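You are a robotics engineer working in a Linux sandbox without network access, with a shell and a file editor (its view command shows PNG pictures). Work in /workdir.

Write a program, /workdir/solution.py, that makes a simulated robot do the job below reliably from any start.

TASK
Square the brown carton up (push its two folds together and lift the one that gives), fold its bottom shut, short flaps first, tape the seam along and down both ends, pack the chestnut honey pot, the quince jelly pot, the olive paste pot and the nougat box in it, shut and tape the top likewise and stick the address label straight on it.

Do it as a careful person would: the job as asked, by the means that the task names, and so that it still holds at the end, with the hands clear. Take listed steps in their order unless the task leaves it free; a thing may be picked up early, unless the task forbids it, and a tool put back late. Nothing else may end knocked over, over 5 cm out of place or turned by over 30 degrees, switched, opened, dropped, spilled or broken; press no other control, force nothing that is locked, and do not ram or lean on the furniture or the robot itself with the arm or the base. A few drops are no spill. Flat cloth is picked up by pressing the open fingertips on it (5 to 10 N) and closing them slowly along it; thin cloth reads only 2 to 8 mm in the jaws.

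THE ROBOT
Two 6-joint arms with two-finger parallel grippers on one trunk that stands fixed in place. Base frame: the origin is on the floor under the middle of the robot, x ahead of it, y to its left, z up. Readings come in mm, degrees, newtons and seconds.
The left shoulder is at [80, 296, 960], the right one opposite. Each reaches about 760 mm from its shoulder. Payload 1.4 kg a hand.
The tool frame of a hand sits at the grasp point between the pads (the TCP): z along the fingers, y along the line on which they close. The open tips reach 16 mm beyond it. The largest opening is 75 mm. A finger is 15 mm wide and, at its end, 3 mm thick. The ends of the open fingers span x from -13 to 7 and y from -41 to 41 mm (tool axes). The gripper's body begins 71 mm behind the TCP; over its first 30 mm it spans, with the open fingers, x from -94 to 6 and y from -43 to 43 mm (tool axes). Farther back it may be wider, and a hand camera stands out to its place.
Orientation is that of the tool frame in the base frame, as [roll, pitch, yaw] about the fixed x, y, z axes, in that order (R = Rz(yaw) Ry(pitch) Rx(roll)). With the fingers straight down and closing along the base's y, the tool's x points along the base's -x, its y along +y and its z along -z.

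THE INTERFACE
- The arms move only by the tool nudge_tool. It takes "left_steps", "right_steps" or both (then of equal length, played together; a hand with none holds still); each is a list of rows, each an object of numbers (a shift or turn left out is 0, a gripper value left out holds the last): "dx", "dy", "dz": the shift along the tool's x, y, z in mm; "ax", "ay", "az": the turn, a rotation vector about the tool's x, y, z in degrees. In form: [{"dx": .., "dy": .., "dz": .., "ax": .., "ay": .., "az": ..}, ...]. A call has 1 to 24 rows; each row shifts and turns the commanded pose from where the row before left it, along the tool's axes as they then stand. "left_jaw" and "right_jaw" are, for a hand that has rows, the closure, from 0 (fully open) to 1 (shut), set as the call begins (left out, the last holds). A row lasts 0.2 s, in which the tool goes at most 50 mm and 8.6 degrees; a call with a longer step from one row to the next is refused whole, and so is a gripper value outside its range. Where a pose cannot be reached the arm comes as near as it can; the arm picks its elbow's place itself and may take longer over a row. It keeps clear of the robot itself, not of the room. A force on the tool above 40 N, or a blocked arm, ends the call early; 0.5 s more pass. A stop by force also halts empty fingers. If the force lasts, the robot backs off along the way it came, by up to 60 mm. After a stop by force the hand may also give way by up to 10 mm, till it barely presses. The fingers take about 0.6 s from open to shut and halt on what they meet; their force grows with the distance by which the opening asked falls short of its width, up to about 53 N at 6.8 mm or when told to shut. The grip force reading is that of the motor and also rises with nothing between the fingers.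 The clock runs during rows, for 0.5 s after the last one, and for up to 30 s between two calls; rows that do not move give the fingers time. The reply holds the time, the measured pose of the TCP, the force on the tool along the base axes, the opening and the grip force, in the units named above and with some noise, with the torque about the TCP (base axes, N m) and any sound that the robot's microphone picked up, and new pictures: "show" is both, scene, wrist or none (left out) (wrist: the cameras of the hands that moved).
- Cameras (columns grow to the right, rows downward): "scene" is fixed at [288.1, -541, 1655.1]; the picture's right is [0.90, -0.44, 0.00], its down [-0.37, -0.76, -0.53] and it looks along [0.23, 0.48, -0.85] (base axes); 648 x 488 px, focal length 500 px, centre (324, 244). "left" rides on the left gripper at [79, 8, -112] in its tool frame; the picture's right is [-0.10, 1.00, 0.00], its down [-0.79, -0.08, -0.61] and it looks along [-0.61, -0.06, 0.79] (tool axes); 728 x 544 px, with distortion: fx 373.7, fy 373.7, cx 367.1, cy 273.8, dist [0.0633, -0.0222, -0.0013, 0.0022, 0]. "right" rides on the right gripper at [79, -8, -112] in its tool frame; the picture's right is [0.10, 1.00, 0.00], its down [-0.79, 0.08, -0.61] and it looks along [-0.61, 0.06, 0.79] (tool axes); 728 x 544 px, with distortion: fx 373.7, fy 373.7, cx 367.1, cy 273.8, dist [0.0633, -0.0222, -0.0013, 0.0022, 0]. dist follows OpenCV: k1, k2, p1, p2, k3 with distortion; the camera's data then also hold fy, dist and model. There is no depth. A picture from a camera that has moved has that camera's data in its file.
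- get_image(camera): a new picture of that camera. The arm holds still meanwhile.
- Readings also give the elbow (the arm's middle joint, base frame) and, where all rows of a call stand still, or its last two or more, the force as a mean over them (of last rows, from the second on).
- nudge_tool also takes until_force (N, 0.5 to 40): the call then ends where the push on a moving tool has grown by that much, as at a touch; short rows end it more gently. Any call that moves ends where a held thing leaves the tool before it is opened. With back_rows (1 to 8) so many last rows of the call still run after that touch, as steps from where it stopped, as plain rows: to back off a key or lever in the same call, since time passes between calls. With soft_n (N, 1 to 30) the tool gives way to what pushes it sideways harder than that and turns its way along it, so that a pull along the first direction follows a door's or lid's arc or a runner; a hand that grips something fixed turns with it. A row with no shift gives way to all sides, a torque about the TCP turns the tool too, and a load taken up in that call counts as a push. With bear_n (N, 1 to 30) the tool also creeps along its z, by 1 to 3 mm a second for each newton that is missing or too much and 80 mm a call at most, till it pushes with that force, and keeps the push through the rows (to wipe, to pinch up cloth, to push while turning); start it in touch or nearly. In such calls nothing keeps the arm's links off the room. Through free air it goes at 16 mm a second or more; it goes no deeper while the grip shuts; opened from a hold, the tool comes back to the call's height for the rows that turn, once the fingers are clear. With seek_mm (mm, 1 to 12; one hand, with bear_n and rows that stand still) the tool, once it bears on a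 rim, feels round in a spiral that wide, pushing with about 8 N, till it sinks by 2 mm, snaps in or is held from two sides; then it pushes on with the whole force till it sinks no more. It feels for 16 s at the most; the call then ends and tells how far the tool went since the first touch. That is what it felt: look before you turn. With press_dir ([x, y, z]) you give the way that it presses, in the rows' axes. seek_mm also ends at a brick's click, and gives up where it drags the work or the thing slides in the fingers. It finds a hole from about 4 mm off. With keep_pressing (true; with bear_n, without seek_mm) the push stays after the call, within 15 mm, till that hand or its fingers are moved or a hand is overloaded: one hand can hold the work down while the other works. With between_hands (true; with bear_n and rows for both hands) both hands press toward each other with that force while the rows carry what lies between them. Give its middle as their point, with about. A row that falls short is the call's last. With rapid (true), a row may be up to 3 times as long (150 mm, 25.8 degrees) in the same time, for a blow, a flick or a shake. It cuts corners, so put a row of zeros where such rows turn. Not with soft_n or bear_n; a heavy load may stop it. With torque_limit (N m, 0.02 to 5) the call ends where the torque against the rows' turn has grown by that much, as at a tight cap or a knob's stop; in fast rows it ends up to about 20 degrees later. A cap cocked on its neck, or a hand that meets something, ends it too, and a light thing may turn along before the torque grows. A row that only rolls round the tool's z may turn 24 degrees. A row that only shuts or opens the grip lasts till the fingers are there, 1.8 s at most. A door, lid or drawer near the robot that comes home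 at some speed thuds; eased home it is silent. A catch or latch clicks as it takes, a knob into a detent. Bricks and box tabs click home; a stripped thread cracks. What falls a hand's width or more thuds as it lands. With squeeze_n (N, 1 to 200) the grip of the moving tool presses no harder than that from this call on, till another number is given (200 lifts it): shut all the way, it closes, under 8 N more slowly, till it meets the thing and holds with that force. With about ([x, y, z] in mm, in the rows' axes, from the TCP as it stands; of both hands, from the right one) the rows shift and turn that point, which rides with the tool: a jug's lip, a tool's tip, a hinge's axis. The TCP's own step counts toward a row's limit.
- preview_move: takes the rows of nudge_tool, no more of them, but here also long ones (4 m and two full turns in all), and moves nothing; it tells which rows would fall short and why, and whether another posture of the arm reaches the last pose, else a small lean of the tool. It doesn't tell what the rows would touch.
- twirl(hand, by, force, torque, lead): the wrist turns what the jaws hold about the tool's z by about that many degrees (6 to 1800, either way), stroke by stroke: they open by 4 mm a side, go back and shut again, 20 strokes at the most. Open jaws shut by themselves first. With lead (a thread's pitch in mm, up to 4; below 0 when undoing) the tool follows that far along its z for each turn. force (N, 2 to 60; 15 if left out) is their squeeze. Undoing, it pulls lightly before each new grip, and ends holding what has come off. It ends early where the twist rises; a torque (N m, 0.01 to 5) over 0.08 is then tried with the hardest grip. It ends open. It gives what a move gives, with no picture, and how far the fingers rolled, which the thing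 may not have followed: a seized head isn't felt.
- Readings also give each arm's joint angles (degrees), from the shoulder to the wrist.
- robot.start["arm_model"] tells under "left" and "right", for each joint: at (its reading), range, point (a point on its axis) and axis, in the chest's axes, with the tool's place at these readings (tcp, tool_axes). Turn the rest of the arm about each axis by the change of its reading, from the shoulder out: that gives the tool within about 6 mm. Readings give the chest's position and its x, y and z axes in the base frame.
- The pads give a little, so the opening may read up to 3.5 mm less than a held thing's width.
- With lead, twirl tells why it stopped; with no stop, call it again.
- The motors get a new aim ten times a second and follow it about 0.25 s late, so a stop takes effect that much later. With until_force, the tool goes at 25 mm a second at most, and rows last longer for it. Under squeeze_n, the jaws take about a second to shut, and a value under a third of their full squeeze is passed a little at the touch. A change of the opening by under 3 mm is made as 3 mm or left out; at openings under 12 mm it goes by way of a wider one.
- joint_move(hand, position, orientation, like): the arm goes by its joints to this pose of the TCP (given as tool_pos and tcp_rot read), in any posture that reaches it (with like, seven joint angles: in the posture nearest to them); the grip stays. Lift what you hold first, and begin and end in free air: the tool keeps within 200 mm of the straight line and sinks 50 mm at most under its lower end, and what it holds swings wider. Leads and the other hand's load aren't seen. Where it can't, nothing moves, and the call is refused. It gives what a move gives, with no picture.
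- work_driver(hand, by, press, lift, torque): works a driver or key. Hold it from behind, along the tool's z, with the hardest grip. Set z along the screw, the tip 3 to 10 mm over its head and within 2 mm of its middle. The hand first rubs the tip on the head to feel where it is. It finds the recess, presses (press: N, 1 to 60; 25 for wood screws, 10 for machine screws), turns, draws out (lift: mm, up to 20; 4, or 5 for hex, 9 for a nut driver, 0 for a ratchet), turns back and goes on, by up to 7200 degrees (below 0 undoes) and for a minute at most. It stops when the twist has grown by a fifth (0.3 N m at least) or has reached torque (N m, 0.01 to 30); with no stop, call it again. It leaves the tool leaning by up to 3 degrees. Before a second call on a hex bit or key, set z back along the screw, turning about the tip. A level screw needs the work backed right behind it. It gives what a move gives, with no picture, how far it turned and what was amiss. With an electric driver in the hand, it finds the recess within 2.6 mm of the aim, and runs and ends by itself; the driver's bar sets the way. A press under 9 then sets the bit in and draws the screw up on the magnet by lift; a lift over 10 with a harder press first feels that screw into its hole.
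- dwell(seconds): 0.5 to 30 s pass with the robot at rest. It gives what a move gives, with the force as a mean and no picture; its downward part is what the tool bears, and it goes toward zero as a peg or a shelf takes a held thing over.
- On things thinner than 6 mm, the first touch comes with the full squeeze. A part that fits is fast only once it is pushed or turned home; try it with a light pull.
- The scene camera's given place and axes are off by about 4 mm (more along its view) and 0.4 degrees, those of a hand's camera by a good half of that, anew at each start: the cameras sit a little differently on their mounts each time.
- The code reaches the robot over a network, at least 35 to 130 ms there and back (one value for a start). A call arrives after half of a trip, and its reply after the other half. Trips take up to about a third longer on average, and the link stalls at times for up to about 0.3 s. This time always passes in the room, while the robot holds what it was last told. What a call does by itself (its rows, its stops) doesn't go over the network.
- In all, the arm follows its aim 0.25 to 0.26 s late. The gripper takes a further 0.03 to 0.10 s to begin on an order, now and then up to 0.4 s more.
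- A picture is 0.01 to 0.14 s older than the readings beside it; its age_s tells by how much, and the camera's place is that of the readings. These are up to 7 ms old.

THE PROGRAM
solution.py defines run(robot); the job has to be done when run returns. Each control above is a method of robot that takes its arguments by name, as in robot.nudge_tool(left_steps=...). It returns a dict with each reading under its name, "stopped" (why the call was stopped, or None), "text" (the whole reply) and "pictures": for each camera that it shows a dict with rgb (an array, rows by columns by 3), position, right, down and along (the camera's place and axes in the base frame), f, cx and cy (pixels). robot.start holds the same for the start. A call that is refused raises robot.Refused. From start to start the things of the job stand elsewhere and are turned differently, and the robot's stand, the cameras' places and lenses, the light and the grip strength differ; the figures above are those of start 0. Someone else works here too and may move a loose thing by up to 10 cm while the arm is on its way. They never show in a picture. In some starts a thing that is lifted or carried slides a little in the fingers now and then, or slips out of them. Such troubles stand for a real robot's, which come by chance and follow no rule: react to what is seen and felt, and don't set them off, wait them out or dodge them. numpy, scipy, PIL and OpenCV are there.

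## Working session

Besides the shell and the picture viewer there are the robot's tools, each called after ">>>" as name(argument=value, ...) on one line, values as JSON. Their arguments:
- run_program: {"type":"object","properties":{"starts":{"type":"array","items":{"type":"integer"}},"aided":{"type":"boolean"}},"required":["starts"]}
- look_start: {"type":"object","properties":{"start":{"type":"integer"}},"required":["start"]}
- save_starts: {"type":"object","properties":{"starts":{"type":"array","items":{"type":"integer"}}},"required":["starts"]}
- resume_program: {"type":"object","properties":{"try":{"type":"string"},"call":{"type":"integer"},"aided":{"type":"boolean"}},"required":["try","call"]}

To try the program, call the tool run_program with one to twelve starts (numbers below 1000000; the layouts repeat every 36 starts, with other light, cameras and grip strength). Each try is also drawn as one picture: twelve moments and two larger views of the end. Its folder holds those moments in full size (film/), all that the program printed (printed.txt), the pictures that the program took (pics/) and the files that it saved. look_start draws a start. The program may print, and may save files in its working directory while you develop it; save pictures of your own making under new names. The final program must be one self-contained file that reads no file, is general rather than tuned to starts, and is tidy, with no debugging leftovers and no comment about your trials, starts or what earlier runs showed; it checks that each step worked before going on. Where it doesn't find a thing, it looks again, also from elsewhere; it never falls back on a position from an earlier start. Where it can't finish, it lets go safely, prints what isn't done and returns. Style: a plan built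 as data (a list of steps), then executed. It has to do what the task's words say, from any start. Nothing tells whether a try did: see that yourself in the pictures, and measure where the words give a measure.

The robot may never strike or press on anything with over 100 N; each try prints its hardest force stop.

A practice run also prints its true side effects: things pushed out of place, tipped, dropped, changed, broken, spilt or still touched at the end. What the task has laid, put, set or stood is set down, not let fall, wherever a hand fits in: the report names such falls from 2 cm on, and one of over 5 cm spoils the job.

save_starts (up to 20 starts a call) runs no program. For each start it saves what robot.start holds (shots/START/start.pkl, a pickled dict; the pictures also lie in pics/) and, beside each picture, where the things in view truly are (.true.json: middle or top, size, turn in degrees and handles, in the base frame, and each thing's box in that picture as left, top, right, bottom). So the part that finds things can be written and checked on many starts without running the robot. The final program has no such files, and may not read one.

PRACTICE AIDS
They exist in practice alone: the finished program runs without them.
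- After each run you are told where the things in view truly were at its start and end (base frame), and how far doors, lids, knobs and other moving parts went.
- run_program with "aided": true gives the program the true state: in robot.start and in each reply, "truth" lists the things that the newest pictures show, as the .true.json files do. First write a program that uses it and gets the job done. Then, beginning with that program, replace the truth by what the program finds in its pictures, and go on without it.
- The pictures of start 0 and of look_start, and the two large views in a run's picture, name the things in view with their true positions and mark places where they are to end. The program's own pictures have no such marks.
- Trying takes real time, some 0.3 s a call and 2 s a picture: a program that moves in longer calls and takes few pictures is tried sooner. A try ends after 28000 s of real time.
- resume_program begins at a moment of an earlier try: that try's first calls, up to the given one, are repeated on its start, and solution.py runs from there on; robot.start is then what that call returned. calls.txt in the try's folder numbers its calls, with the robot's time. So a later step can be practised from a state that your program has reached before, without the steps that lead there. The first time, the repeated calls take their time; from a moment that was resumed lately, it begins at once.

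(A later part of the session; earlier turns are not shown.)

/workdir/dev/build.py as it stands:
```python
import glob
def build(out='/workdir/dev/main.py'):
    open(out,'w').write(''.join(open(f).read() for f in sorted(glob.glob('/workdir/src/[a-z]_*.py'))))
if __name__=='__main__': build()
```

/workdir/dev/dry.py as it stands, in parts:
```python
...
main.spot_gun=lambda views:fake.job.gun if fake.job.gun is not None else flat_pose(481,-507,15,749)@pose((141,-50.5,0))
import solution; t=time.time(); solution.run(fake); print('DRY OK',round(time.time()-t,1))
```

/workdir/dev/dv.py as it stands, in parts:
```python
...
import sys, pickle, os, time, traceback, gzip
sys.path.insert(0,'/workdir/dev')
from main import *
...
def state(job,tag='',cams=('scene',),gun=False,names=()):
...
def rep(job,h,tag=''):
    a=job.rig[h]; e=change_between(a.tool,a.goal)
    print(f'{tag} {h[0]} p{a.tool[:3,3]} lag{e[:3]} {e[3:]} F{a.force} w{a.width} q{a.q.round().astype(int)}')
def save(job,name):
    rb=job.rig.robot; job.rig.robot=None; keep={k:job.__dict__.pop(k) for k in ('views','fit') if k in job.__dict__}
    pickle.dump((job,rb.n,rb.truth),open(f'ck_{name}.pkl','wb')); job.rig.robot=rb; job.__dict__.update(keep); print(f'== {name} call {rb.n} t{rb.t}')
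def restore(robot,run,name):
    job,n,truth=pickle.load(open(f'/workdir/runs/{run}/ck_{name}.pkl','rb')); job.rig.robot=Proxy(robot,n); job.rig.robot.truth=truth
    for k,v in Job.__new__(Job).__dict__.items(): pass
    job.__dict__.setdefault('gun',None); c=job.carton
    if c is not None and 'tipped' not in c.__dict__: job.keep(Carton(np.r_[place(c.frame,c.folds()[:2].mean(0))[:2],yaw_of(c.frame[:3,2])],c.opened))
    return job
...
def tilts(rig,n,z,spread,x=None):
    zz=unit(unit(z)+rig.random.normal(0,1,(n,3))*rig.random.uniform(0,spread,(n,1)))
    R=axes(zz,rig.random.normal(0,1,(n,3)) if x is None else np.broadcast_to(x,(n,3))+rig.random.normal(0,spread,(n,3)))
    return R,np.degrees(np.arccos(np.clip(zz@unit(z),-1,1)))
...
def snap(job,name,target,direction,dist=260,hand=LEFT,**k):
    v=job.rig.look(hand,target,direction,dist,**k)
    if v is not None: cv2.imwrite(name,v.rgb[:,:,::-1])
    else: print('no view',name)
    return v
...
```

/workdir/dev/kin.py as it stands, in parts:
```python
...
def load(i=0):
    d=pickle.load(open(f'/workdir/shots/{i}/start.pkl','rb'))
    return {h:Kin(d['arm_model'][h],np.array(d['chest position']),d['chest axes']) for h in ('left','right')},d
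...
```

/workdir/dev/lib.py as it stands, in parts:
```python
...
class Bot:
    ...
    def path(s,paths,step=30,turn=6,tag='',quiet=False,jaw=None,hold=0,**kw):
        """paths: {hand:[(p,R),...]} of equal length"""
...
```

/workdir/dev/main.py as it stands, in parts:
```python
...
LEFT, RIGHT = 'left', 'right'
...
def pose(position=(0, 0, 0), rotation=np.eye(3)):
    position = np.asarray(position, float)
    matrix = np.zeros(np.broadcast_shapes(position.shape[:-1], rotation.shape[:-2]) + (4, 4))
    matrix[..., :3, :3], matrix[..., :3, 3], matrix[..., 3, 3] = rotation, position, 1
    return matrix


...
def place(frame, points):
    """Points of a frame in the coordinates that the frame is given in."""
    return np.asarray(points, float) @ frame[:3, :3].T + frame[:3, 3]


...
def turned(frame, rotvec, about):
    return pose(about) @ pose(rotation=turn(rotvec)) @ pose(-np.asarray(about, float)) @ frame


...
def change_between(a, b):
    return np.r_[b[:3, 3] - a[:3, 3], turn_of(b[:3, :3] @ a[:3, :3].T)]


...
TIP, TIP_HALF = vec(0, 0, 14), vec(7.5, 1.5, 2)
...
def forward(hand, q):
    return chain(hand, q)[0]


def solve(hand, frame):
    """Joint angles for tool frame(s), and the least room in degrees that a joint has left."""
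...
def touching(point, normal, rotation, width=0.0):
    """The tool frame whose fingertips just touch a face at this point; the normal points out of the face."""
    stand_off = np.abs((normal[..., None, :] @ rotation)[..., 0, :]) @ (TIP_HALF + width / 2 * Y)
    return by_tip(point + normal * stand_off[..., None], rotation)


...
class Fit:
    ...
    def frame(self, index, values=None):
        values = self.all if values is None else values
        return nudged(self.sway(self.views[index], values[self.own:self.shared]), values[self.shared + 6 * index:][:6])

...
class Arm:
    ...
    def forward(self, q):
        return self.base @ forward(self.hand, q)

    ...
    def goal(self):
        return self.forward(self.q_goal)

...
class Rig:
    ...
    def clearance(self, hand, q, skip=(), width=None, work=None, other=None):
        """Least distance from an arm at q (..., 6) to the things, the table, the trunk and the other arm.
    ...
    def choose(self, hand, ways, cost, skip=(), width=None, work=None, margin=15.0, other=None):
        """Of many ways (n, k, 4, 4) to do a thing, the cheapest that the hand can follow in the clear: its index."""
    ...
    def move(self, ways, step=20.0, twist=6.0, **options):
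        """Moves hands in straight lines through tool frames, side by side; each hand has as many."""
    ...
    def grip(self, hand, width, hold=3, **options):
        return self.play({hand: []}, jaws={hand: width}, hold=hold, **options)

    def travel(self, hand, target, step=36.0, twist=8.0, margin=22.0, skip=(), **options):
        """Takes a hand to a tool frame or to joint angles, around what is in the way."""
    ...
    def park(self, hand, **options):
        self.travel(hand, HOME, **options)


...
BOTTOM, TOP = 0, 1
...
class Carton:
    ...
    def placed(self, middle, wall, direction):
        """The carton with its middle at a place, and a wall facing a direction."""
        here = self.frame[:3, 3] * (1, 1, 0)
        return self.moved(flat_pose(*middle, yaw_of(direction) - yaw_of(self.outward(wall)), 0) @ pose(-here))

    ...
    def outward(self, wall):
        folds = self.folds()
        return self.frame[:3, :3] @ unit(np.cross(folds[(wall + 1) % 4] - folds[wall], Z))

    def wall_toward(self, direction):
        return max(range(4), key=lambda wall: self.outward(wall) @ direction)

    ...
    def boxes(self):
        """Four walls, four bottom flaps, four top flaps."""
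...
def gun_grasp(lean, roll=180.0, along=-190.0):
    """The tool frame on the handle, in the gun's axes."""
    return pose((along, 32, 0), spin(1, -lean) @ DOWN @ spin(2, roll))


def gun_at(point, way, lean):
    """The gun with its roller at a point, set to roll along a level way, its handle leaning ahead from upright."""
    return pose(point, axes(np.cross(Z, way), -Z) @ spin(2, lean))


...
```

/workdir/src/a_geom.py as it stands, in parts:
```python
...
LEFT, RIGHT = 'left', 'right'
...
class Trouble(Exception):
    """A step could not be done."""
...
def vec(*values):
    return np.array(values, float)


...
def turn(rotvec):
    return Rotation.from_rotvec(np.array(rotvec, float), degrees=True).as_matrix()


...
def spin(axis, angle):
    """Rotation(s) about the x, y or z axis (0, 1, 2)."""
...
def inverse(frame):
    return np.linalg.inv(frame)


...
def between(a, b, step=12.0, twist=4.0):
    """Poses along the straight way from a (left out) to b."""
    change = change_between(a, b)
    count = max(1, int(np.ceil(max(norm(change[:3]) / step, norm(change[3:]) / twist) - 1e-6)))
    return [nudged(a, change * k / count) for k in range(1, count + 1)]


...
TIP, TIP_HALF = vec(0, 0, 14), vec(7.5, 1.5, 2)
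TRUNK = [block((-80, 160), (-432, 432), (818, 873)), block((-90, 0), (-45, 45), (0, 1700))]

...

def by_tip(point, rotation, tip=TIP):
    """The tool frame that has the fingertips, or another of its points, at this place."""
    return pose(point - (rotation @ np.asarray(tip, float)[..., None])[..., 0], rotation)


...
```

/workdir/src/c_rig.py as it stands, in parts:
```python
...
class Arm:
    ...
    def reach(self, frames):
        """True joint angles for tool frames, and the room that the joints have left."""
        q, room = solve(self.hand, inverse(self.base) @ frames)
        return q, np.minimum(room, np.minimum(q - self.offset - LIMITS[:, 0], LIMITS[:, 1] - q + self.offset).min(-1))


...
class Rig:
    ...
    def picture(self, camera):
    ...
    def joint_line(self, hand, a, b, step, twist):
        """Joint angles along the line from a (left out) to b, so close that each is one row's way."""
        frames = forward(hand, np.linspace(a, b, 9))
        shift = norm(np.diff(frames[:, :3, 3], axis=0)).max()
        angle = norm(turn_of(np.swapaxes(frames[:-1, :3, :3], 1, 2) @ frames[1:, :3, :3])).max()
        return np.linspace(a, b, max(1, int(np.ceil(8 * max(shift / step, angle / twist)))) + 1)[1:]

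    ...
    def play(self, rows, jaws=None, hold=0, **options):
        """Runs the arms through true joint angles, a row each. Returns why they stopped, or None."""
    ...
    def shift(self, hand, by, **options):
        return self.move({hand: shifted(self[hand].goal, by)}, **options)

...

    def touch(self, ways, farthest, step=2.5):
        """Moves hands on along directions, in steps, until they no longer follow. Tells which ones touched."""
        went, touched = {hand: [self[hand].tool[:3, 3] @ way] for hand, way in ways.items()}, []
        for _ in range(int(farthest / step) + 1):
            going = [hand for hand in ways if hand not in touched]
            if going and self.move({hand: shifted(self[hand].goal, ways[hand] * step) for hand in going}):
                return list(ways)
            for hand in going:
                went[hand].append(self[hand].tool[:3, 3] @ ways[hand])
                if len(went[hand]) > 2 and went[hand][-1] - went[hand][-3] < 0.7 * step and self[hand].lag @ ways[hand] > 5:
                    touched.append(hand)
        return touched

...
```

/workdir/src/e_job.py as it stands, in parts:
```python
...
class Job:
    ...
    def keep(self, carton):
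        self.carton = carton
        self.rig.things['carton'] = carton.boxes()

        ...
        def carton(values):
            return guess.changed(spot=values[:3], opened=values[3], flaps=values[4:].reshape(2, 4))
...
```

```bash
cd /workdir && cat > dev/k1.py <<'E'
import sys; sys.path.insert(0,'/workdir/dev')
from dv import *
np.set_printoptions(precision=2,suppress=True,linewidth=200)
LOG,gih=pickle.load(open('/workdir/runs/059_start5/log.pkl','rb'))
def jac(h,q,pt=np.zeros(3)):
    f=forward(h,q)@pose(pt); J=np.array([change_between(f,forward(h,q+1e-3*e)@pose(pt))/1e-3 for e in np.eye(6)]).T
    return J*np.r_[[57.3/1000]*3,[1]*3][:,None]
D=[];T=[];prev=None
for e in LOG:
    h=e['hand']; qa=solve(h,e['aim'])[0]; qr=solve(h,e['read'])[0]; tau=jac(h,qr).T@np.r_[e['force'],e['torque']]
    mv=qa-prev if prev is not None else qa*0; prev=qa
    if e['tag']!='go': print(e['tag'][:4],np.sign(mv).astype(int),qa-qr,tau)
    if h==RIGHT: D.append(qa-qr); T.append(tau)
D=np.array(D);T=np.array(T)
for j in range(6):
    k,c=np.polyfit(np.radians(D[:,j]),T[:,j],1); print(j,round(k,1),round(c,2),np.std(T[:,j]-k*np.radians(D[:,j])-c).round(3))
E
python dev/k1.py
```

```text
left [0 0 0 0 0 0] [0.13 0.61 0.78 2.97 0.24 0.68] [-0.05 -4.32 -3.53 -1.1  -0.1  -0.03]
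left [ 1  1  1 -1  1  1] [0.15 0.82 0.77 2.97 0.27 0.68] [-0.52 -5.4  -4.02 -1.04 -0.02 -0.05]
left [ 1  1  1 -1  1  1] [0.13 1.23 0.86 2.68 0.19 0.65] [-0.35 -7.67 -5.01 -0.91 -0.17 -0.01]
left [-1 -1 -1  1 -1 -1] [0.15 0.99 0.4  3.39 0.14 0.58] [ 0.02 -4.98 -2.43  0.04 -0.24  0.03]
left [ 1  1  1 -1  1  1] [0.24 1.23 0.86 2.67 0.29 0.66] [-0.14 -7.97 -5.15 -0.91 -0.3   0.03]
free [-1  1  1  1 -1 -1] [-0.02  0.13 -0.61  0.9  -1.99 -0.1 ] [ 0.49  0.64  0.37  0.01  0.15 -0.19]
free [ 1 -1 -1 -1  1  1] [ 0.05 -0.57 -0.4  -0.34 -0.71  1.94] [-1.11  3.17  1.19  0.07  1.1  -0.58]
free [ 1  1  1 -1 -1  1] [ 0.25 -0.44 -0.41 -1.44 -1.78  1.55] [-1.    2.05  0.54 -0.    0.98 -0.36]
free [ 1  1 -1  1  1  1] [ 0.22 -0.27 -0.4  -0.94 -1.32  2.05] [ 0.13  2.45  2.06  0.55  0.04 -0.28]
free [-1 -1  1  1  1 -1] [ 0.06 -0.58 -0.27  0.25 -0.13  0.21] [-0.48  2.52  0.89  0.05  0.84 -0.43]
free [ 1  1 -1  1 -1  1] [ 0.26  0.03 -0.36 -0.24 -0.61  1.92] [ 1.17  0.91  1.65  0.5  -0.62 -0.19]
free [-1 -1 -1 -1 -1 -1] [ 0.01 -0.59 -0.18 -2.02 -1.85  1.78] [ 0.23  2.44  1.93  0.55  0.13 -0.24]
free [ 1  1 -1  1  1 -1] [ 0.09 -0.51  0.35 -0.83 -0.63  0.92] [-0.25  2.    1.9   0.55 -0.02 -0.25]
free [ 1  1  1 -1  1  1] [ 0.23 -0.48  0.31 -2.46 -0.2   2.22] [-0.96  1.58  0.34 -0.05  0.72 -0.33]
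free [-1 -1 -1  1 -1 -1] [ 0.03 -0.75  0.07 -0.51 -1.22  0.57] [-0.79  2.39  0.54 -0.1   1.08 -0.46]
free [ 1  1 -1 -1  1 -1] [ 0.22 -0.02 -0.22 -2.43 -0.71  0.83] [ 0.63  1.52  2.29  0.9  -0.65  0.05]
free [-1  1  1  1 -1  1] [ 0.07 -0.03 -0.09  0.28 -1.75  1.33] [-0.39  0.71  0.47  0.01  0.22 -0.26]
free [ 1 -1 -1 -1  1 -1] [ 0.12 -0.14 -0.17 -2.13 -1.09  0.88] [ 0.73  1.44  2.04  0.75 -0.55  0.04]
free [-1 -1  1  1  1  1] [ 0.06 -0.78 -0.18 -0.36 -0.39  0.71] [-0.14  2.82  1.89  0.48  0.34 -0.33]
free [ 1  1  1 -1 -1 -1] [-0.01 -0.49 -0.09 -2.7  -1.83  0.78] [ 0.28  2.81  2.1   0.67  0.24 -0.13]
free [1 1 1 1 1 1] [ 0.04 -0.07  0.2  -0.22 -0.92  1.82] [-0.03  1.04  0.52 -0.04  0.26 -0.35]
free [ 1  1 -1  1  1 -1] [ 0.25  0.28 -0.95 -1.95  0.37 -1.01] [ 0.41  2.09  3.14  1.56 -0.2   0.17]
free [-1 -1  1 -1  1  1] [ 0.2   0.18 -0.45 -3.92  0.14  0.2 ] [0.11 1.24 1.08 0.45 0.07 0.03]
free [-1  1  1  1  1 -1] [ 0.02  0.19 -0.45 -2.09  0.1  -0.17] [-0.17  1.32  0.73  0.14  0.24 -0.02]
free [ 1 -1 -1  1 -1 -1] [ 0.08 -0.38 -0.22 -2.94 -0.31 -1.05] [0.02 2.68 3.12 1.38 0.13 0.04]
free [ 1  1  1 -1 -1 -1] [ 0.16  0.07 -0.26 -4.93 -1.07 -1.08] [ 0.45  2.35  3.58  1.91 -0.21  0.29]
free [-1  1 -1  1  1  1] [ 0.04 -0.09 -0.24 -2.07 -0.56  0.09] [ 0.52  1.08  1.1   0.42 -0.1  -0.01]
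free [ 1 -1 -1 -1 -1  1] [ 0.33 -0.38 -0.35 -4.52 -1.14  0.07] [-0.77  1.97  1.19  0.34  0.62 -0.04]
free [-1 -1  1  1  1 -1] [ 0.21 -0.35 -0.35 -2.72  0.36 -1.02] [-0.17  2.36  1.75  0.54  0.33 -0.05]
free [ 1  1  1 -1 -1  1] [ 0.74  0.15 -0.46 -4.4  -0.71  0.38] [-0.02  0.35  0.46  0.25  0.06  0.06]
free [-1  1 -1 -1  1 -1] [ 0.46  0.24 -0.84 -3.84 -0.27 -0.78] [ 0.58  2.18  3.32  1.72 -0.24  0.28]
free [-1  1 -1  1  1  1] [ 0.35 -0.03 -0.81 -1.56 -0.04  0.6 ] [ 0.36  2.13  3.09  1.46 -0.13  0.04]
free [ 1 -1 -1 -1  1 -1] [ 0.46 -0.38 -0.45 -4.19  0.47 -1.07] [-0.18  2.73  2.96  1.38  0.14  0.18]
free [-1 -1  1  1 -1 -1] [ 0.27 -0.11 -0.61 -1.83 -1.18 -1.06] [ 0.23  1.51  0.55 -0.04  0.3  -0.06]
free [ 1  1 -1 -1  1  1] [ 0.29  0.02 -0.53 -4.23  0.47 -0.85] [ 0.52  2.04  3.31  1.8  -0.33  0.32]
free [ 1 -1  1  1 -1  1] [ 0.09 -0.26 -0.45 -4.02 -1.43 -0.54] [-0.73  1.85  0.93  0.19  0.61 -0.04]
free [-1 -1  1  1  1 -1] [ 0.31 -0.22 -0.31 -3.75  0.43 -1.26] [0.12 1.74 0.9  0.22 0.23 0.04]
top [ 1 -1  1 -1  1  1] [ 0.27  0.    0.1  -2.93  0.59 -0.63] [ 0.02  0.03 -0.35 -0.07 -0.01  0.18]
top [ 1  1  1 -1  1  1] [ 0.32  0.2   0.46 -1.25  0.62 -1.34] [-0.09 -0.54 -1.08 -0.32  0.01  0.34]
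top [ 1  1  1 -1  1  1] [ 0.47  0.35  0.68  0.57  1.12 -1.98] [-0.26 -1.44 -1.57 -0.45 -0.08  0.42]
top [ 1  1  1 -1  1  1] [ 0.35  0.65  0.64  2.66  1.24 -2.64] [ 0.29 -2.52 -2.79 -0.99 -0.29  0.57]
top [ 1  1  1 -1  1  1] [ 0.34  0.76  0.76  4.25  1.31 -3.05] [-0.33 -3.18 -3.64 -1.41 -0.03  0.59]
top [-1 -1 -1  1 -1 -1] [ 0.4   0.24  0.25  3.92  1.2  -2.39] [-0.06 -1.05 -1.06 -0.48 -0.08  0.36]
top [-1 -1 -1  1 -1 -1] [ 0.33  0.06 -0.07  1.62  0.86 -1.69] [ 0.43  0.44  0.4   0.15 -0.18  0.28]
top [-1 -1 -1  1 -1 -1] [ 0.4  -0.19 -0.37 -2.89  0.59 -0.75] [ 0.5   1.72  2.89  1.42 -0.24  0.15]
0 10.6 0.0 0.553
1 -180.2 1.02 0.84
2 -159.8 0.53 1.045
3 -11.9 0.08 0.536
4 -3.6 0.09 0.414
5 -8.8 -0.01 0.168
```

```bash
cd /workdir && python - <<'E'
p='src/a_geom.py'; s=open(p).read()
s=s.replace('''def by_tip(point''','''def rates(hand, q, point):
    """How a point that rides on the tool shifts, and how the tool turns, for a degree of each joint."""
    frames = forward(hand, q + 1e-3 * np.eye(7, 6)) @ pose(point)
    return np.transpose([change_between(frames[6], frame) for frame in frames[:6]]) / 1e-3


def by_tip(point''')
s=s.replace('''TRUNK = [''','''GIVE, STICK = 3.28 / vec(150, 150, 150, 18, 10, 10), vec(0.1, 0.25, 0.2, 1.1, 0.6, 0.55)
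TRUNK = [''')
open(p,'w').write(s)
p='src/c_rig.py'; s=open(p).read()
s=s.replace('''    def touch(self, ways''','''    def glide(self, hand, target, point, force=(0, 0, 0), step=5.0, twist=3.0, gain=0.7):
        """Leads a point of the tool closely along a straight way, while it pushes with a force.

        The soft joints are led ahead by what the force and their friction take; what is still missed
        is learnt for the next stretch. Returns by how much the point is off, and the tool's turn.
        """
        arm, force, lever = self[hand], np.asarray(force, float), pose(point)
        frames = np.array(between(arm.led @ lever, target @ lever, step, twist)) @ inverse(lever)
        line, room = arm.reach(np.concatenate([[arm.led], frames]))
        if room.min() < 0:
            raise Trouble(f'the {hand} hand does not reach {target[:3, 3].round()}')
        rows = []
        for share, before, q in zip(np.linspace(0, 1, len(line))[1:], line, line[1:]):
            arm.slack = np.clip(arm.slack + 2 * (q - before), -STICK, STICK)
            push = arm.push + (force - arm.push) * share
            rows.append(q + arm.bias + arm.slack + GIVE * (push @ rates(hand, q, point)[:3]))
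        rows = [arm.q_goal] + rows
        stopped = self.play({hand: np.vstack([self.joint_line(hand, a, b, 12, 4) for a, b in zip(rows, rows[1:])])})
        arm.led, arm.push = target, force
        missed = change_between(arm.tool @ lever, target @ lever)
        free = missed - np.r_[force * (force @ missed[:3]) / max(force @ force, 1e-6), 0, 0, 0]
        slopes = rates(hand, line[-1], point) * vec(1, 1, 1, 3, 3, 3)[:, None]
        change = np.linalg.solve(slopes.T @ slopes + 0.5 * np.eye(6), slopes.T @ (free * vec(1, 1, 1, 3, 3, 3)))
        arm.bias = arm.bias + gain * np.clip(change, -2.5, 2.5)
        if stopped:
            raise Trouble(f'the {hand} hand is held up: {stopped}')
        return missed

    def start_glide(self, hand):
        arm = self[hand]
        arm.led, arm.bias, arm.slack, arm.push = arm.tool, arm.q_goal - arm.q, np.zeros(6), np.zeros(3)

    def touch(self, ways''')
open(p,'w').write(s)
E
python dev/build.py
cat > solution.py <<'E'
import sys; sys.path.insert(0,'/workdir/dev')
from dv import *
def run(robot):
    job=restore(robot,'054_start5','ready'); rig=job.rig; end=BOTTOM; SEAM=spin(2,122.)@X; FAR=np.cross(SEAM,Z)
    c=job.carton.placed((402,-121),job.carton.wall_toward(SEAM),spin(2,124.4)@X); job.keep(c)
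    L,R,N,F=(c.wall_toward(d) for d in (SEAM,-SEAM,-FAR,FAR))
    rig.shift(LEFT,-11*Z)
    way=c.outward(L); edge=c.frame[:3,3]-way*113.5+Z*52.25; g=inverse(job.gun_in_hand); side=np.cross(way,Z); B=np.array([way,side,Z])
    def go(s,h,lean,fs=0,fz=0,w=0,say=True):
        e=rig.glide(RIGHT,gun_at(edge+way*s+Z*h+side*w,way,float(lean))@g,job.gun_in_hand[:3,3],way*fs-Z*fz)
        if say: print((s,h),'off',-B@e[:3],-B@e[3:],'F',(B@rig[RIGHT].force).round().astype(int))
    rig.start_glide(RIGHT); go(-30,-55,-40,say=0); go(-25,-55,-40,say=0); go(-18,-55,-40,say=0); go(-12,-55,-40,2); go(-12,-54,-40,5)
    for h in (-45,-33,-21,-9): go(-12,h,-40,5)
    state(job,'up',gun=True); save(job,'up')
    go(-12,-2,-40,2); go(-10,14,-35,say=0); go(3,14,-15,say=0); go(4,12,0,0,3); go(6,12,0,0,7)
    for s in (18,33,48,63,78,93,108): go(s,12,0,0,7)
    state(job,'top',gun=True); rig.picture(LEFT); save(job,'top')
E
python dev/dry.py | tail -8
```

```text
(33, 12) off [ 21.1 -29.7 -69.6] [ 6.7  4.  -0.1] F [0 0 0]
(48, 12) off [ 21.4 -34.1 -82.2] [7.6 4.  0.2] F [0 0 0]
(63, 12) off [ 21.7 -39.1 -94.8] [8.7 4.  0.2] F [0 0 0]
(78, 12) off [  21.7  -44.7 -107.7] [9.8 3.9 0.2] F [0 0 0]
(93, 12) off [  21.3  -51.1 -120.9] [11.1  3.7  0.2] F [0 0 0]
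(108, 12) off [  20.4  -58.6 -134.6] [12.5  3.5  0.2] F [0 0 0]
== top call 354 t0
DRY OK 0.2
```

>>> resume_program(try="054_start5", call=329, aided=true)

```text
start 5: the program ran to its end; ended at 565 s after 25 calls; force stops 0; side effects: pacco back bottom is still touched; pacco front bottom is still touched; pk gun is still touched; picture: runs/060_start5/film.png
truly, at the start (base frame, mm): brown carton middle [368.0, -72.0, 722.0], turned -85.0 degrees; chestnut honey pot middle [424.0, 147.0, 753.0], turned -100.0 degrees; brown carton inside top [324.0, -76.0, 803.0], turned -85.0 degrees; quince jelly pot middle [435.0, 317.0, 753.0], turned -91.0 degrees; olive paste pot middle [496.0, 233.0, 753.0], turned 62.0 degrees; nougat box middle [328.0, 273.0, 755.0], turned -130.0 degrees; address label middle [591.0, 113.0, 795.0], turned -116.0 degrees; brown carton left bottom flap middle [279.0, -49.0, 728.0], turned to 0.0 degrees (shut 90.0, open 0.0); brown carton front bottom flap middle [277.0, -79.0, 722.0], turned to 0.0 degrees (shut 90.0, open 0.0); brown carton left wall middle [366.0, -42.0, 728.0], turned to 2.0 degrees (shut 90.0, open 0.0); brown carton left top flap middle [453.0, -35.0, 728.0], turned to 0.0 degrees (shut 90.0, open 0.0); brown carton back bottom flap middle [290.0, -239.0, 731.0], turned to 0.0 degrees (shut 90.0, open 0.0); brown carton front top flap middle [459.0, -65.0, 722.0], turned to 0.0 degrees (shut 90.0, open 0.0); brown carton back wall middle [381.0, -232.0, 731.0], turned to 178.0 degrees (shut 90.0, open 0.0); brown carton right bottom flap middle [296.0, -269.0, 725.0], turned to -0.0 degrees (shut 90.0, open 0.0); brown carton right wall middle [383.0, -262.0, 725.0], turned to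 2.0 degrees (shut 90.0, open 0.0)
truly, at the end (base frame, mm): brown carton middle [469.0, -75.0, 851.0], turned 124.0 degrees; brown carton inside top [402.0, -121.0, 896.0], turned 124.0 degrees; address label middle [601.0, 128.0, 795.0], turned -119.0 degrees; brown carton right bottom flap middle [361.0, -63.0, 898.0], turned to 90.0 degrees (shut 90.0, open 0.0); brown carton right wall middle [338.0, -29.0, 851.0], turned to 89.9 degrees (shut 90.0, open 0.0); red tape gun middle [438.0, -166.0, 1058.0], turned 36.0 degrees; brown carton front bottom flap middle [436.0, -98.0, 902.0], turned to 90.3 degrees (shut 90.0, open 0.0); brown carton back bottom flap middle [368.0, -145.0, 902.0], turned to 90.3 degrees (shut 90.0, open 0.0); brown carton back wall middle [334.0, -168.0, 851.0], turned to 90.1 degrees (shut 90.0, open 0.0); brown carton left bottom flap middle [442.0, -180.0, 898.0], turned to 90.0 degrees (shut 90.0, open 0.0); brown carton back top flap middle [332.0, -169.0, 760.0], turned to -3.3 degrees (shut 90.0, open 0.0); brown carton left wall middle [465.0, -214.0, 851.0], turned to 89.9 degrees (shut 90.0, open 0.0); brown carton left top flap middle [461.0, -209.0, 764.0], turned to 8.8 degrees (shut 90.0, open 0.0); label feeder middle [623.0, 116.0, 757.0], turned -119.0 degrees
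truly, parts that move: brown carton left bottom flap turns from 90 (shut) to 0 (open) degrees: 0 at the start, 0 to 90 on the way, 90 at the end; brown carton front bottom flap turns from 90 (shut) to 0 (open) degrees: 0 at the start, 0 to 90.3 on the way, 90.3 at the end; brown carton left wall turns from 90 (shut) to 0 (open) degrees: 2 at the start, 2 to 89.9 on the way, 89.9 at the end; brown carton left top flap turns from 90 (shut) to 0 (open) degrees: 0 at the start, 0 to 8.8 on the way, 8.8 at the end; brown carton back bottom flap turns from 90 (shut) to 0 (open) degrees: 0 at the start, 0 to 90.3 on the way, 90.3 at the end; brown carton front top flap turns from 90 (shut) to 0 (open) degrees: 0 at the start, 0 to 0 on the way, 0 at the end; brown carton back wall turns from 90 (shut) to 0 (open) degrees: 178 at the start, 90.1 to 178 on the way, 90.1 at the end; brown carton right bottom flap turns from 90 (shut) to 0 (open) degrees: -0 at the start, -0 to 90 on the way, 90 at the end
(-12, -55) off [ 0.9 -0.1 -1.6] [-0.2 -0.1 -0. ] F [-7  2 -5]
(-12, -54) off [ 2.9  0.1 -1.1] [-0.4 -0.5  0.4] F [-10   1  -5]
(-12, -45) off [ 2.8 -0.5 -1.4] [ 0.1 -0.1  0.4] F [-10   2  -6]
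(-12, -33) off [ 2.7 -0.4 -2.1] [-0.1 -0.4  0.3] F [-6  1 -7]
(-12, -21) off [ 2.7 -0.4 -1.2] [ 0.2 -0.   0.2] F [-6  0 -7]
(-12, -9) off [ 2.5 -0.7 -0.5] [ 0.2 -0.   0.2] F [-6  1 -8]
up #340 | bB90 fB90 lB90 rB90 C[469, -75, 851] y124 t90 lw90 red tape g[550.0, -329.0, 970.0] y115.0 t95 lT9
== up call 340 t548.7
(-12, -2) off [10.2 -2.6  9.4] [ 0.9  2.9 -0.5] F [-2  0 -6]
(4, 12) off [ 9.5 -1.8 -0.3] [0.3 1.8 0.3] F [-2  1  3]
(6, 12) off [ 6.7  0.6 -2.2] [-0.1  1.3  0.2] F [-1 -2  8]
(18, 12) off [-4.4  1.6 -1.8] [-0.4 -0.5 -0.7] F [-1 -1  7]
(33, 12) off [-14.8   1.7  -1.5] [-0.4 -2.5 -0.7] F [-2  1  6]
(48, 12) off [-10.2   2.   -1.3] [-0.4 -2.1 -0.2] F [-2  2  6]
(63, 12) off [ 2.1 -0.9 -1.6] [ 0.   0.3 -0.1] F [-2  0  7]
(78, 12) off [ 1.7  1.4 -1.7] [-0.1  0.2 -0. ] F [-2  0  5]
(93, 12) off [-1.1 -0.4 -1.5] [-0.  -0.2 -0.1] F [-3  0  7]
(108, 12) off [-1.3  0.2 -1.8] [-0.1 -0.4  0.1] F [-2  1  6]
top #353 | bB90 fB90 lB90 rB90 C[469, -75, 851] y124 t90 lw90 red tape g[438.0, -167.0, 1058.0] y35.0 t96 bT-3 lT9
== top call 354 t564.8
```

```bash
cd /workdir && cat > solution.py <<'E'
import sys; sys.path.insert(0,'/workdir/dev')
from dv import *
def run(robot):
    job=restore(robot,'054_start5','ready'); rig=job.rig; end=BOTTOM; SEAM=spin(2,122.)@X; FAR=np.cross(SEAM,Z)
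    c=job.carton; L,R,N,F=(c.wall_toward(d) for d in (SEAM,-SEAM,-FAR,FAR))
    G=job.gun_in_hand; job.gun_in_hand=turned(G,-5.5*Y,place(G,[-141,50.5,0])); print(change_between(inverse(gun_grasp(15)),job.gun_in_hand))
    rig.shift(LEFT,-11*Z)
    way=c.outward(L); edge=c.frame[:3,3]-way*113.5+Z*52.25; g=inverse(job.gun_in_hand); side=np.cross(way,Z); B=np.array([way,side,Z])
    def go(s,h,lean,fs=0,fz=0,w=0,say=True):
        e=rig.glide(RIGHT,gun_at(edge+way*s+Z*h+side*w,way,float(lean))@g,job.gun_in_hand[:3,3],way*fs-Z*fz)
        if say: print((s,h),(-B@e[:3]).round().astype(int),'F',(B@rig[RIGHT].force).round().astype(int))
    rig.start_glide(RIGHT); go(-30,-58,-40,say=0); go(-25,-58,-40,say=0); go(-18,-58,-40,say=0); go(-12,-58,-40,2,say=0); go(-12,-57,-40,4)
    for h in (-45,-33,-21,-9): go(-12,h,-40,4)
    state(job,'up',gun=True)
    go(-12,-4,-40,1); go(-14,14,-35,say=0); go(-2,16,-15,say=0); go(0,12,0,0,2); go(3,12,0,0,6)
    for s in (15,30,45,60,75,90,105): go(s,12,0,0,6)
    state(job,'top',gun=True); rig.picture(LEFT); save(job,'top')
    rig.move({LEFT:rig[LEFT].goal@pose(-60*Z)},step=8); rig.park(LEFT)
    for s,l in ((125,10),(145,20),(165,30),(185,40),(205,50),(220,60)): go(s,12,l,0,6)
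    state(job,'edge',gun=True); save(job,'edge')
E
cat >> dev/dry.py <<'E'
E
python - <<'E'
p='/workdir/dev/dry.py'; s=open(p).read()
s=s.replace("import solution;","main.GIVE*=0; main.STICK*=0\nimport solution;")
open(p,'w').write(s)
E
python dev/dry.py | tail -3
```

```text
(220, 12) [0 0 0] F [0 0 0]
== edge call 363 t0
DRY OK 0.4
```

>>> resume_program(try="054_start5", call=329, aided=true)

```text
start 5: the program ran to its end; ended at 585 s after 34 calls; force stops 0; side effects: pk gun is still touched; picture: runs/061_start5/film.png
truly, at the start (base frame, mm): brown carton middle [368.0, -72.0, 722.0], turned -85.0 degrees; chestnut honey pot middle [424.0, 147.0, 753.0], turned -100.0 degrees; brown carton inside top [324.0, -76.0, 803.0], turned -85.0 degrees; quince jelly pot middle [435.0, 317.0, 753.0], turned -91.0 degrees; olive paste pot middle [496.0, 233.0, 753.0], turned 62.0 degrees; nougat box middle [328.0, 273.0, 755.0], turned -130.0 degrees; address label middle [591.0, 113.0, 795.0], turned -116.0 degrees; brown carton left bottom flap middle [279.0, -49.0, 728.0], turned to 0.0 degrees (shut 90.0, open 0.0); brown carton front bottom flap middle [277.0, -79.0, 722.0], turned to 0.0 degrees (shut 90.0, open 0.0); brown carton left wall middle [366.0, -42.0, 728.0], turned to 2.0 degrees (shut 90.0, open 0.0); brown carton left top flap middle [453.0, -35.0, 728.0], turned to 0.0 degrees (shut 90.0, open 0.0); brown carton back bottom flap middle [290.0, -239.0, 731.0], turned to 0.0 degrees (shut 90.0, open 0.0); brown carton front top flap middle [459.0, -65.0, 722.0], turned to 0.0 degrees (shut 90.0, open 0.0); brown carton back wall middle [381.0, -232.0, 731.0], turned to 178.0 degrees (shut 90.0, open 0.0); brown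 carton right bottom flap middle [296.0, -269.0, 725.0], turned to -0.0 degrees (shut 90.0, open 0.0); brown carton right wall middle [383.0, -262.0, 725.0], turned to 2.0 degrees (shut 90.0, open 0.0)
truly, at the end (base frame, mm): brown carton middle [468.0, -73.0, 852.0], turned 125.0 degrees; chestnut honey pot middle [423.0, 150.0, 753.0], turned -101.0 degrees; brown carton inside top [401.0, -119.0, 897.0], turned 125.0 degrees; quince jelly pot middle [435.0, 317.0, 753.0], turned -91.0 degrees; olive paste pot middle [496.0, 233.0, 753.0], turned 62.0 degrees; nougat box middle [328.0, 273.0, 755.0], turned -130.0 degrees; address label middle [601.0, 128.0, 795.0], turned -119.0 degrees; red tape gun middle [287.0, 45.0, 1029.0], turned -56.0 degrees; brown carton right bottom flap middle [360.0, -61.0, 898.0], turned to 90.0 degrees (shut 90.0, open 0.0); brown carton right wall middle [337.0, -28.0, 851.0], turned to 89.9 degrees (shut 90.0, open 0.0); brown carton front bottom flap middle [434.0, -96.0, 903.0], turned to 90.3 degrees (shut 90.0, open 0.0); brown carton back bottom flap middle [367.0, -143.0, 903.0], turned to 90.3 degrees (shut 90.0, open 0.0); brown carton back wall middle [334.0, -166.0, 852.0], turned to 90.1 degrees (shut 90.0, open 0.0); brown carton left bottom flap middle [441.0, -178.0, 900.0], turned to 90.0 degrees (shut 90.0, open 0.0); brown carton back top flap middle [332.0, -168.0, 761.0], turned to -3.4 degrees (shut 90.0, open 0.0); brown carton left wall middle [465.0, -211.0, 853.0], turned to 89.9 degrees (shut 90.0, open 0.0)
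truly, parts that move: brown carton left bottom flap turns from 90 (shut) to 0 (open) degrees: 0 at the start, 0 to 90 on the way, 90 at the end; brown carton front bottom flap turns from 90 (shut) to 0 (open) degrees: 0 at the start, 0 to 90.3 on the way, 90.3 at the end; brown carton left wall turns from 90 (shut) to 0 (open) degrees: 2 at the start, 2 to 89.9 on the way, 89.9 at the end; brown carton left top flap turns from 90 (shut) to 0 (open) degrees: 0 at the start, 0 to 8.8 on the way, 8.8 at the end; brown carton back bottom flap turns from 90 (shut) to 0 (open) degrees: 0 at the start, 0 to 90.3 on the way, 90.3 at the end; brown carton front top flap turns from 90 (shut) to 0 (open) degrees: 0 at the start, 0 to 0 on the way, 0 at the end; brown carton back wall turns from 90 (shut) to 0 (open) degrees: 178 at the start, 90.1 to 178 on the way, 90.1 at the end; brown carton right bottom flap turns from 90 (shut) to 0 (open) degrees: -0 at the start, -0 to 90 on the way, 90 at the end
[ 1.3 -1.3  2.3  0.2 -0.6 -0.3]
(-12, -57) [ 1  1 -1] F [-9  1 -5]
  #336 heard: rip
(-12, -45) [ 0 -1 -2] F [-5  2 -7]
  #337 heard: rip
(-12, -33) [ 1 -1 -1] F [-5  1 -7]
(-12, -21) [ 1 -1 -2] F [-6  0 -7]
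  #339 heard: rip
(-12, -9) [ 0 -1 -1] F [-6  0 -7]
up #340 | bB90 fB90 lB90 rB90 C[469, -75, 851] y124 t90 lw90 red tape g[543.0, -334.0, 970.0] y123.0 t91 lT9
(-12, -4) [-1  0  2] F [-3  0 -6]
(0, 12) [16 -2  0] F [-2  2  1]
  #345 heard: rip
(3, 12) [ 9  3 -2] F [-1 -1  4]
(15, 12) [-5  2 -1] F [-1  2  4]
(30, 12) [-15   2  -1] F [-2  1  5]
  #348 heard: rip
(45, 12) [-7  1 -1] F [-2  2  4]
  #349 heard: rip
(60, 12) [-2  0 -1] F [-2  2  4]
  #350 heard: rip
(75, 12) [ 1  1 -1] F [-2  2  4]
(90, 12) [ 1 -1 -1] F [-2  1  5]
  #352 heard: rip
(105, 12) [ 1  0 -1] F [-1  0  2]
top #353 | bB90 fB90 lB90 rB90 C[469, -75, 851] y124 t90 lw90 red tape g[432.0, -170.0, 1057.0] y74.0 t91 bT-3 lT9
== top call 354 t565.5
  #357 heard: rip, rip
(125, 12) [ 6 -1 -1] F [-1  1  7]
(145, 12) [ 4  4 -1] F [-2  1  6]
  #359 heard: rip
(165, 12) [3 0 0] F [-2 -1  2]
  #360 heard: rip
(185, 12) [1 0 1] F [-2  0  4]
  #361 heard: rip
(205, 12) [ 0 -1  1] F [-2 -2  3]
  #362 heard: rip
(220, 12) [0 0 1] F [-4 -2  4]
edge #363 | bB90 fB90 lB90 rB90 C[468, -73, 852] y125 t90 lw90 red tape g[287.0, 45.0, 1029.0] y-56.0 t90 bT-3
== edge call 363 t584.5
```

```bash
cd /workdir && cat > solution.py <<'E'
import sys; sys.path.insert(0,'/workdir/dev')
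from dv import *
def run(robot):
    job=restore(robot,'061_start5','edge'); rig=job.rig; end=BOTTOM; SEAM=spin(2,122.)@X; FAR=np.cross(SEAM,Z)
    c=job.carton; L,R,N,F=(c.wall_toward(d) for d in (SEAM,-SEAM,-FAR,FAR))
    way=c.outward(L); edge=c.frame[:3,3]-way*113.5+Z*52.25; g=inverse(job.gun_in_hand); side=np.cross(way,Z); B=np.array([way,side,Z])
    at=lambda s,h,lean:gun_at(edge+way*s+Z*h,way,float(lean))@g
    def go(s,h,lean,fs=0,fz=0,say=True):
        e=rig.glide(RIGHT,at(s,h,lean),job.gun_in_hand[:3,3],way*fs-Z*fz)
        if say: print((s,h,lean),(-B@e[:3]).round().astype(int),'F',(B@rig[RIGHT].force).round().astype(int))
    path=np.array([at(220,12,60),at(245,12,70),at(239,-58,70),at(243,-58,35),at(275,-50,35)]); q,room=rig[RIGHT].reach(path); print(room,rig.clearance(RIGHT,q,skip=('carton',)))
    n=3000; Rr,ang=tilts(rig,n,-Z,.6); pts=edge+way*rig.random.uniform(110,190,(n,1))+side*rig.random.uniform(45,70,(n,1))
    W=np.stack([touching(pts+Z*h,Z,Rr) for h in (40,0,0,0,0)],1)
    rig.grip(LEFT,0); k=rig.choose(LEFT,W,.3*ang,('carton',),0,c.boxes(),25,other=q); print(rig.chosen,B@(pts[k]-edge),B@Rr[k][:,2]*100)
    rig.travel(LEFT,W[k,0],margin=15); rig.start_glide(LEFT); rig.glide(LEFT,W[k,1],TIP); rig.glide(LEFT,W[k,1],TIP,-14*Z); rep(job,LEFT); save(job,'pinned')
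    go(224,12,62,0,2); go(243,14,70,say=0); go(243,-2,70,say=0); go(239,-3,70,-2); go(239,-5,70,-4)
    for h in (-17,-30,-44,-58): go(239,h,70,-4)
    state(job,'down',gun=True); save(job,'down')
    for l in (55,45,35,28): go(239,-58,l,-3)
    go(270,-50,35); state(job,'off'); 
    rig.shift(LEFT,50*Z); rig.park(LEFT); rig.shift(RIGHT,90*Z)
    rig.travel(RIGHT,pose((430,-480,900))@pose(rotation=spin(2,35.))@pose((141,-50.5,0))@g,step=25,twist=6); state(job,'away')
    snap(job,'a.png',edge+way*220,-way-Z,260); save(job,'taped')
E
python dev/dry.py | egrep -v 'F \['
```

```text
[22.7 16.8 17.1 35.5 32.1] [44.3 21.2 23.6 74.3 60.6]
[23.5 14.2 43.9] [182.6  60.3   0. ] [-56.5 -27.  -77.9]
== pinned call 367 t0
== down call 377 t0
== taped call 392 t0
DRY OK 1.1
```

>>> resume_program(try="061_start5", call=363, aided=true)

```text
start 5: the program ran to its end; ended at 636 s after 28 calls; force stops 0; side effects: none; picture: runs/062_start5/film.png
truly, at the start (base frame, mm): brown carton middle [368.0, -72.0, 722.0], turned -85.0 degrees; chestnut honey pot middle [424.0, 147.0, 753.0], turned -100.0 degrees; brown carton inside top [324.0, -76.0, 803.0], turned -85.0 degrees; quince jelly pot middle [435.0, 317.0, 753.0], turned -91.0 degrees; olive paste pot middle [496.0, 233.0, 753.0], turned 62.0 degrees; nougat box middle [328.0, 273.0, 755.0], turned -130.0 degrees; address label middle [591.0, 113.0, 795.0], turned -116.0 degrees; brown carton left bottom flap middle [279.0, -49.0, 728.0], turned to 0.0 degrees (shut 90.0, open 0.0); brown carton front bottom flap middle [277.0, -79.0, 722.0], turned to 0.0 degrees (shut 90.0, open 0.0); brown carton left wall middle [366.0, -42.0, 728.0], turned to 2.0 degrees (shut 90.0, open 0.0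); brown carton left top flap middle [453.0, -35.0, 728.0], turned to 0.0 degrees (shut 90.0, open 0.0); brown carton back bottom flap middle [290.0, -239.0, 731.0], turned to 0.0 degrees (shut 90.0, open 0.0); brown carton front top flap middle [459.0, -65.0, 722.0], turned to 0.0 degrees (shut 90.0, open 0.0); brown carton back wall middle [381.0, -232.0, 731.0], turned to 178.0 degrees (shut 90.0, open 0.0); brown carton right bottom flap middle [296.0, -269.0, 725.0], turned to -0.0 degrees (shut 90.0, open 0.0); brown carton right wall middle [383.0, -262.0, 725.0], turned to 2.0 degrees (shut 90.0, open 0.0)
truly, at the end (base frame, mm): brown carton middle [464.0, 25.0, 851.0], turned 132.0 degrees; chestnut honey pot middle [423.0, 150.0, 753.0], turned -101.0 degrees; brown carton inside top [403.0, -30.0, 896.0], turned 132.0 degrees; quince jelly pot middle [435.0, 317.0, 753.0], turned -91.0 degrees; olive paste pot middle [496.0, 233.0, 753.0], turned 62.0 degrees; nougat box middle [328.0, 273.0, 755.0], turned -130.0 degrees; address label middle [601.0, 128.0, 795.0], turned -119.0 degrees; brown carton right bottom flap middle [356.0, 24.0, 900.0], turned to 87.5 degrees (shut 90.0, open 0.0); brown carton back bottom flap middle [366.0, -62.0, 927.0], turned to 51.7 degrees (shut 90.0, open 0.0); brown carton front bottom flap middle [440.0, 4.0, 927.0], turned to 51.9 degrees (shut 90.0, open 0.0); brown carton right wall middle [328.0, 54.0, 851.0], turned to 89.7 degrees (shut 90.0, open 0.0); brown carton back wall middle [342.0, -84.0, 851.0], turned to 90.3 degrees (shut 90.0, open 0.0); brown carton left bottom flap middle [451.0, -82.0, 900.0], turned to 87.5 degrees (shut 90.0, open 0.0); brown carton right top flap middle [329.0, 54.0, 764.0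], turned to 0.7 degrees (shut 90.0, open 0.0); red tape gun middle [629.0, -415.0, 769.0], turned 139.0 degrees; brown carton left wall middle [478.0, -113.0, 851.0], turned to 89.7 degrees (shut 90.0, open 0.0)
truly, parts that move: brown carton left bottom flap turns from 90 (shut) to 0 (open) degrees: 0 at the start, 0 to 90 on the way, 87.5 at the end; brown carton front bottom flap turns from 90 (shut) to 0 (open) degrees: 0 at the start, 0 to 90.3 on the way, 51.9 at the end; brown carton left wall turns from 90 (shut) to 0 (open) degrees: 2 at the start, 2 to 89.9 on the way, 89.7 at the end; brown carton left top flap turns from 90 (shut) to 0 (open) degrees: 0 at the start, 0 to 12 on the way, 12 at the end; brown carton back bottom flap turns from 90 (shut) to 0 (open) degrees: 0 at the start, 0 to 90.3 on the way, 51.7 at the end; brown carton front top flap turns from 90 (shut) to 0 (open) degrees: 0 at the start, 0 to 1.9 on the way, 1.7 at the end; brown carton back wall turns from 90 (shut) to 0 (open) degrees: 178 at the start, 90.1 to 178 on the way, 90.3 at the end; brown carton right bottom flap turns from 90 (shut) to 0 (open) degrees: -0 at the start, -0 to 90 on the way, 87.5 at the end
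[22.7 16.8 17.1 35.5 32.1] [44.3 21.2 23.6 74.3 60.6]
[23.5 14.2 43.9] [182.6  60.3   0. ] [-56.5 -27.  -77.9]
 l p[411.8 -29.7 911.1] lag[-23.3  49.6 -63.2] [17.2  5.6  2.7] F[-2.3 -0.4 20.2] w0.0 q[27 30 99 25 59 96]
== pinned call 367 t596.1
(224, 12, 62) [ 14  10 -12] F [-3 -2  0]
(239, -3, 70) [-9 -5  5] F [3 1 0]
(239, -5, 70) [-21  -9   8] F [ 4  1 -1]
(239, -17, 70) [-25  -7  10] F [ 1 -1  2]
(239, -30, 70) [-27  -4   5] F [ 1 -2  3]
(239, -44, 70) [-26  -1   2] F [ 0 -1  2]
(239, -58, 70) [-25  -2   1] F [ 1 -1  2]
down #377 | bB52 fB90 lB90 rB90 C[468, -57, 851] y123 t90 lw90 bT-4 fT2 lT12
== down call 377 t606.8
(239, -58, 55) [-22  -1  -7] F [ 3  2 -1]
(239, -58, 45) [-22  -1  -3] F [ 3  1 -1]
(239, -58, 35) [-23  -3  -4] F [ 3  1 -1]
(239, -58, 28) [-23  -1  -1] F [2 2 0]
(270, -50, 35) [10 10 -5] F [-4 -2 -2]
off #383 | bB52 fB90 lB90 rB90 C[468, -57, 851] y123 t90 lw90 bT-4 fT2 lT12
away #389 | fB52 lB88 rB88 C[464, 25, 851] y132 t90 lw90 lT12
== taped call 391 t635.4
```

View /workdir/runs/062_start5/film.png

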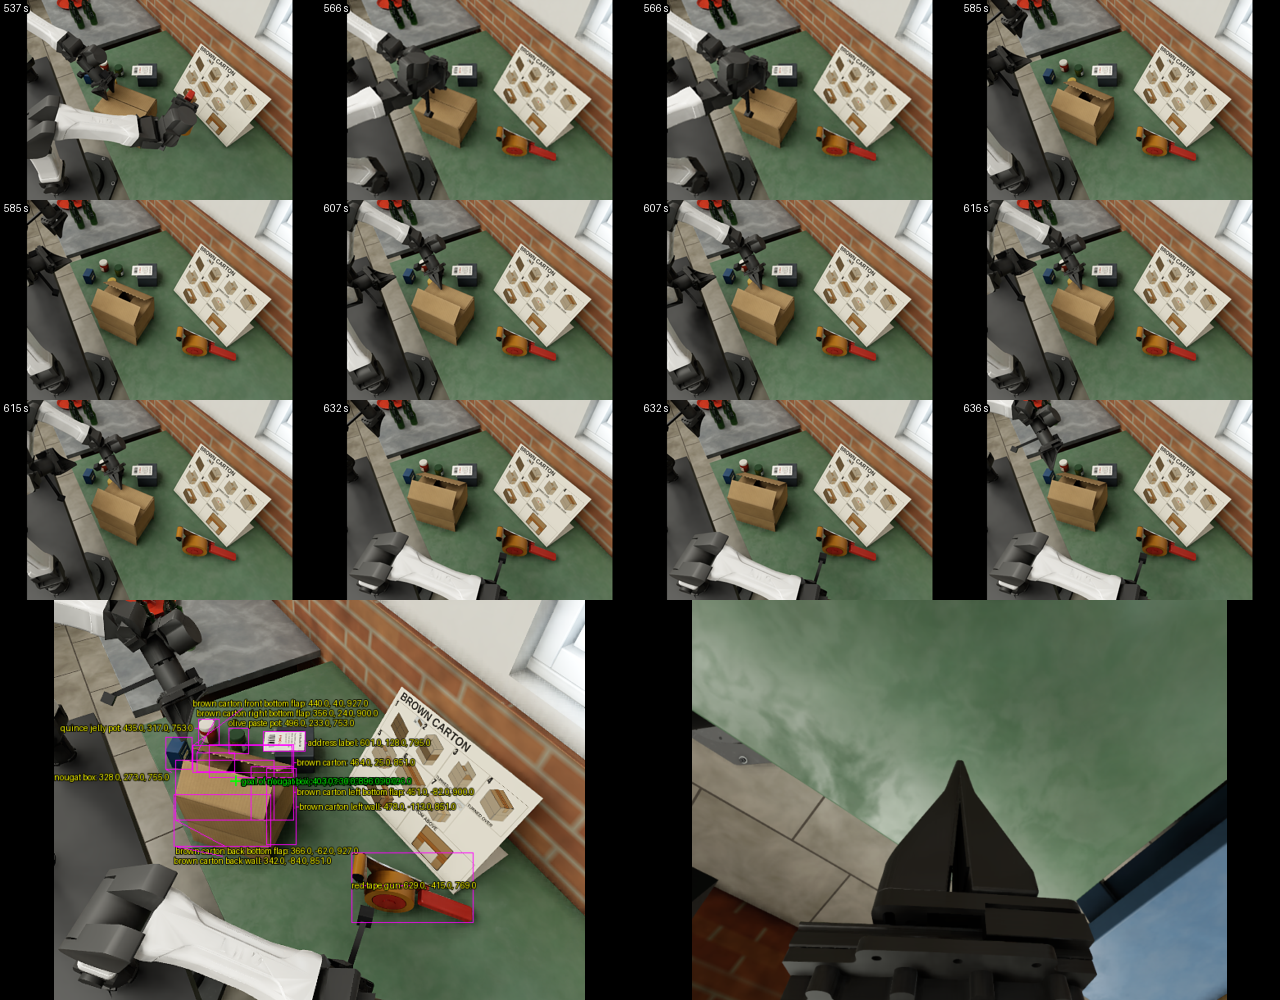

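```bash
cd /workdir && sed -n '364,380p' runs/062_start5/calls.txt | cut -c1-200; ls runs/062_start5/pics
```

```text
364 587.6 s nudge_tool
365 591.3 s nudge_tool
366 594.3 s nudge_tool
367 596.1 s nudge_tool
368 597.2 s nudge_tool
369 598.8 s nudge_tool
370 600.2 s nudge_tool
371 601.0 s nudge_tool
372 601.9 s nudge_tool
373 603.1 s nudge_tool
374 604.4 s nudge_tool
375 605.6 s nudge_tool
376 606.8 s nudge_tool
377 606.9 s get_image
378 608.6 s nudge_tool
379 610.0 s nudge_tool
380 611.5 s nudge_tool
428_scene.json
428_scene.png
442_scene.json
442_scene.png
448_scene.json
448_scene.png
454_scene.json
454_scene.png
456_left.json
456_left.png
```

```bash
cd /workdir && cp solution.py /tmp/far.py && python - <<'E'
a=open('/workdir/runs/061_start5/solution.py').read().replace("go(-12,-57,-40,4)","go(-12,-57,-40,4,say=0)").replace("go(-12,h,-40,4)","go(-12,h,-40,4,say=0)").replace("go(s,12,0,0,6)","go(s,12,0,0,6,say=0)").replace("go(s,12,l,0,6)","go(s,12,l,0,6,say=0)")
b=open('/tmp/far.py').read().split('\n')
open('/workdir/solution.py','w').write(a+'\n'.join(b[6:]))
E
python dev/dry.py | egrep -v 'F \['
```

```text
[ 1.3 -1.3  2.3  0.2 -0.6 -0.3]
== top call 354 t0
== edge call 363 t0
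[22.7 16.8 17.1 35.5 32.1] [44.3 21.2 23.6 74.3 60.6]
[23.5 14.2 43.9] [182.6  60.3   0. ] [-56.5 -27.  -77.9]
== pinned call 367 t0
== down call 377 t0
== taped call 392 t0
DRY OK 1.3
```

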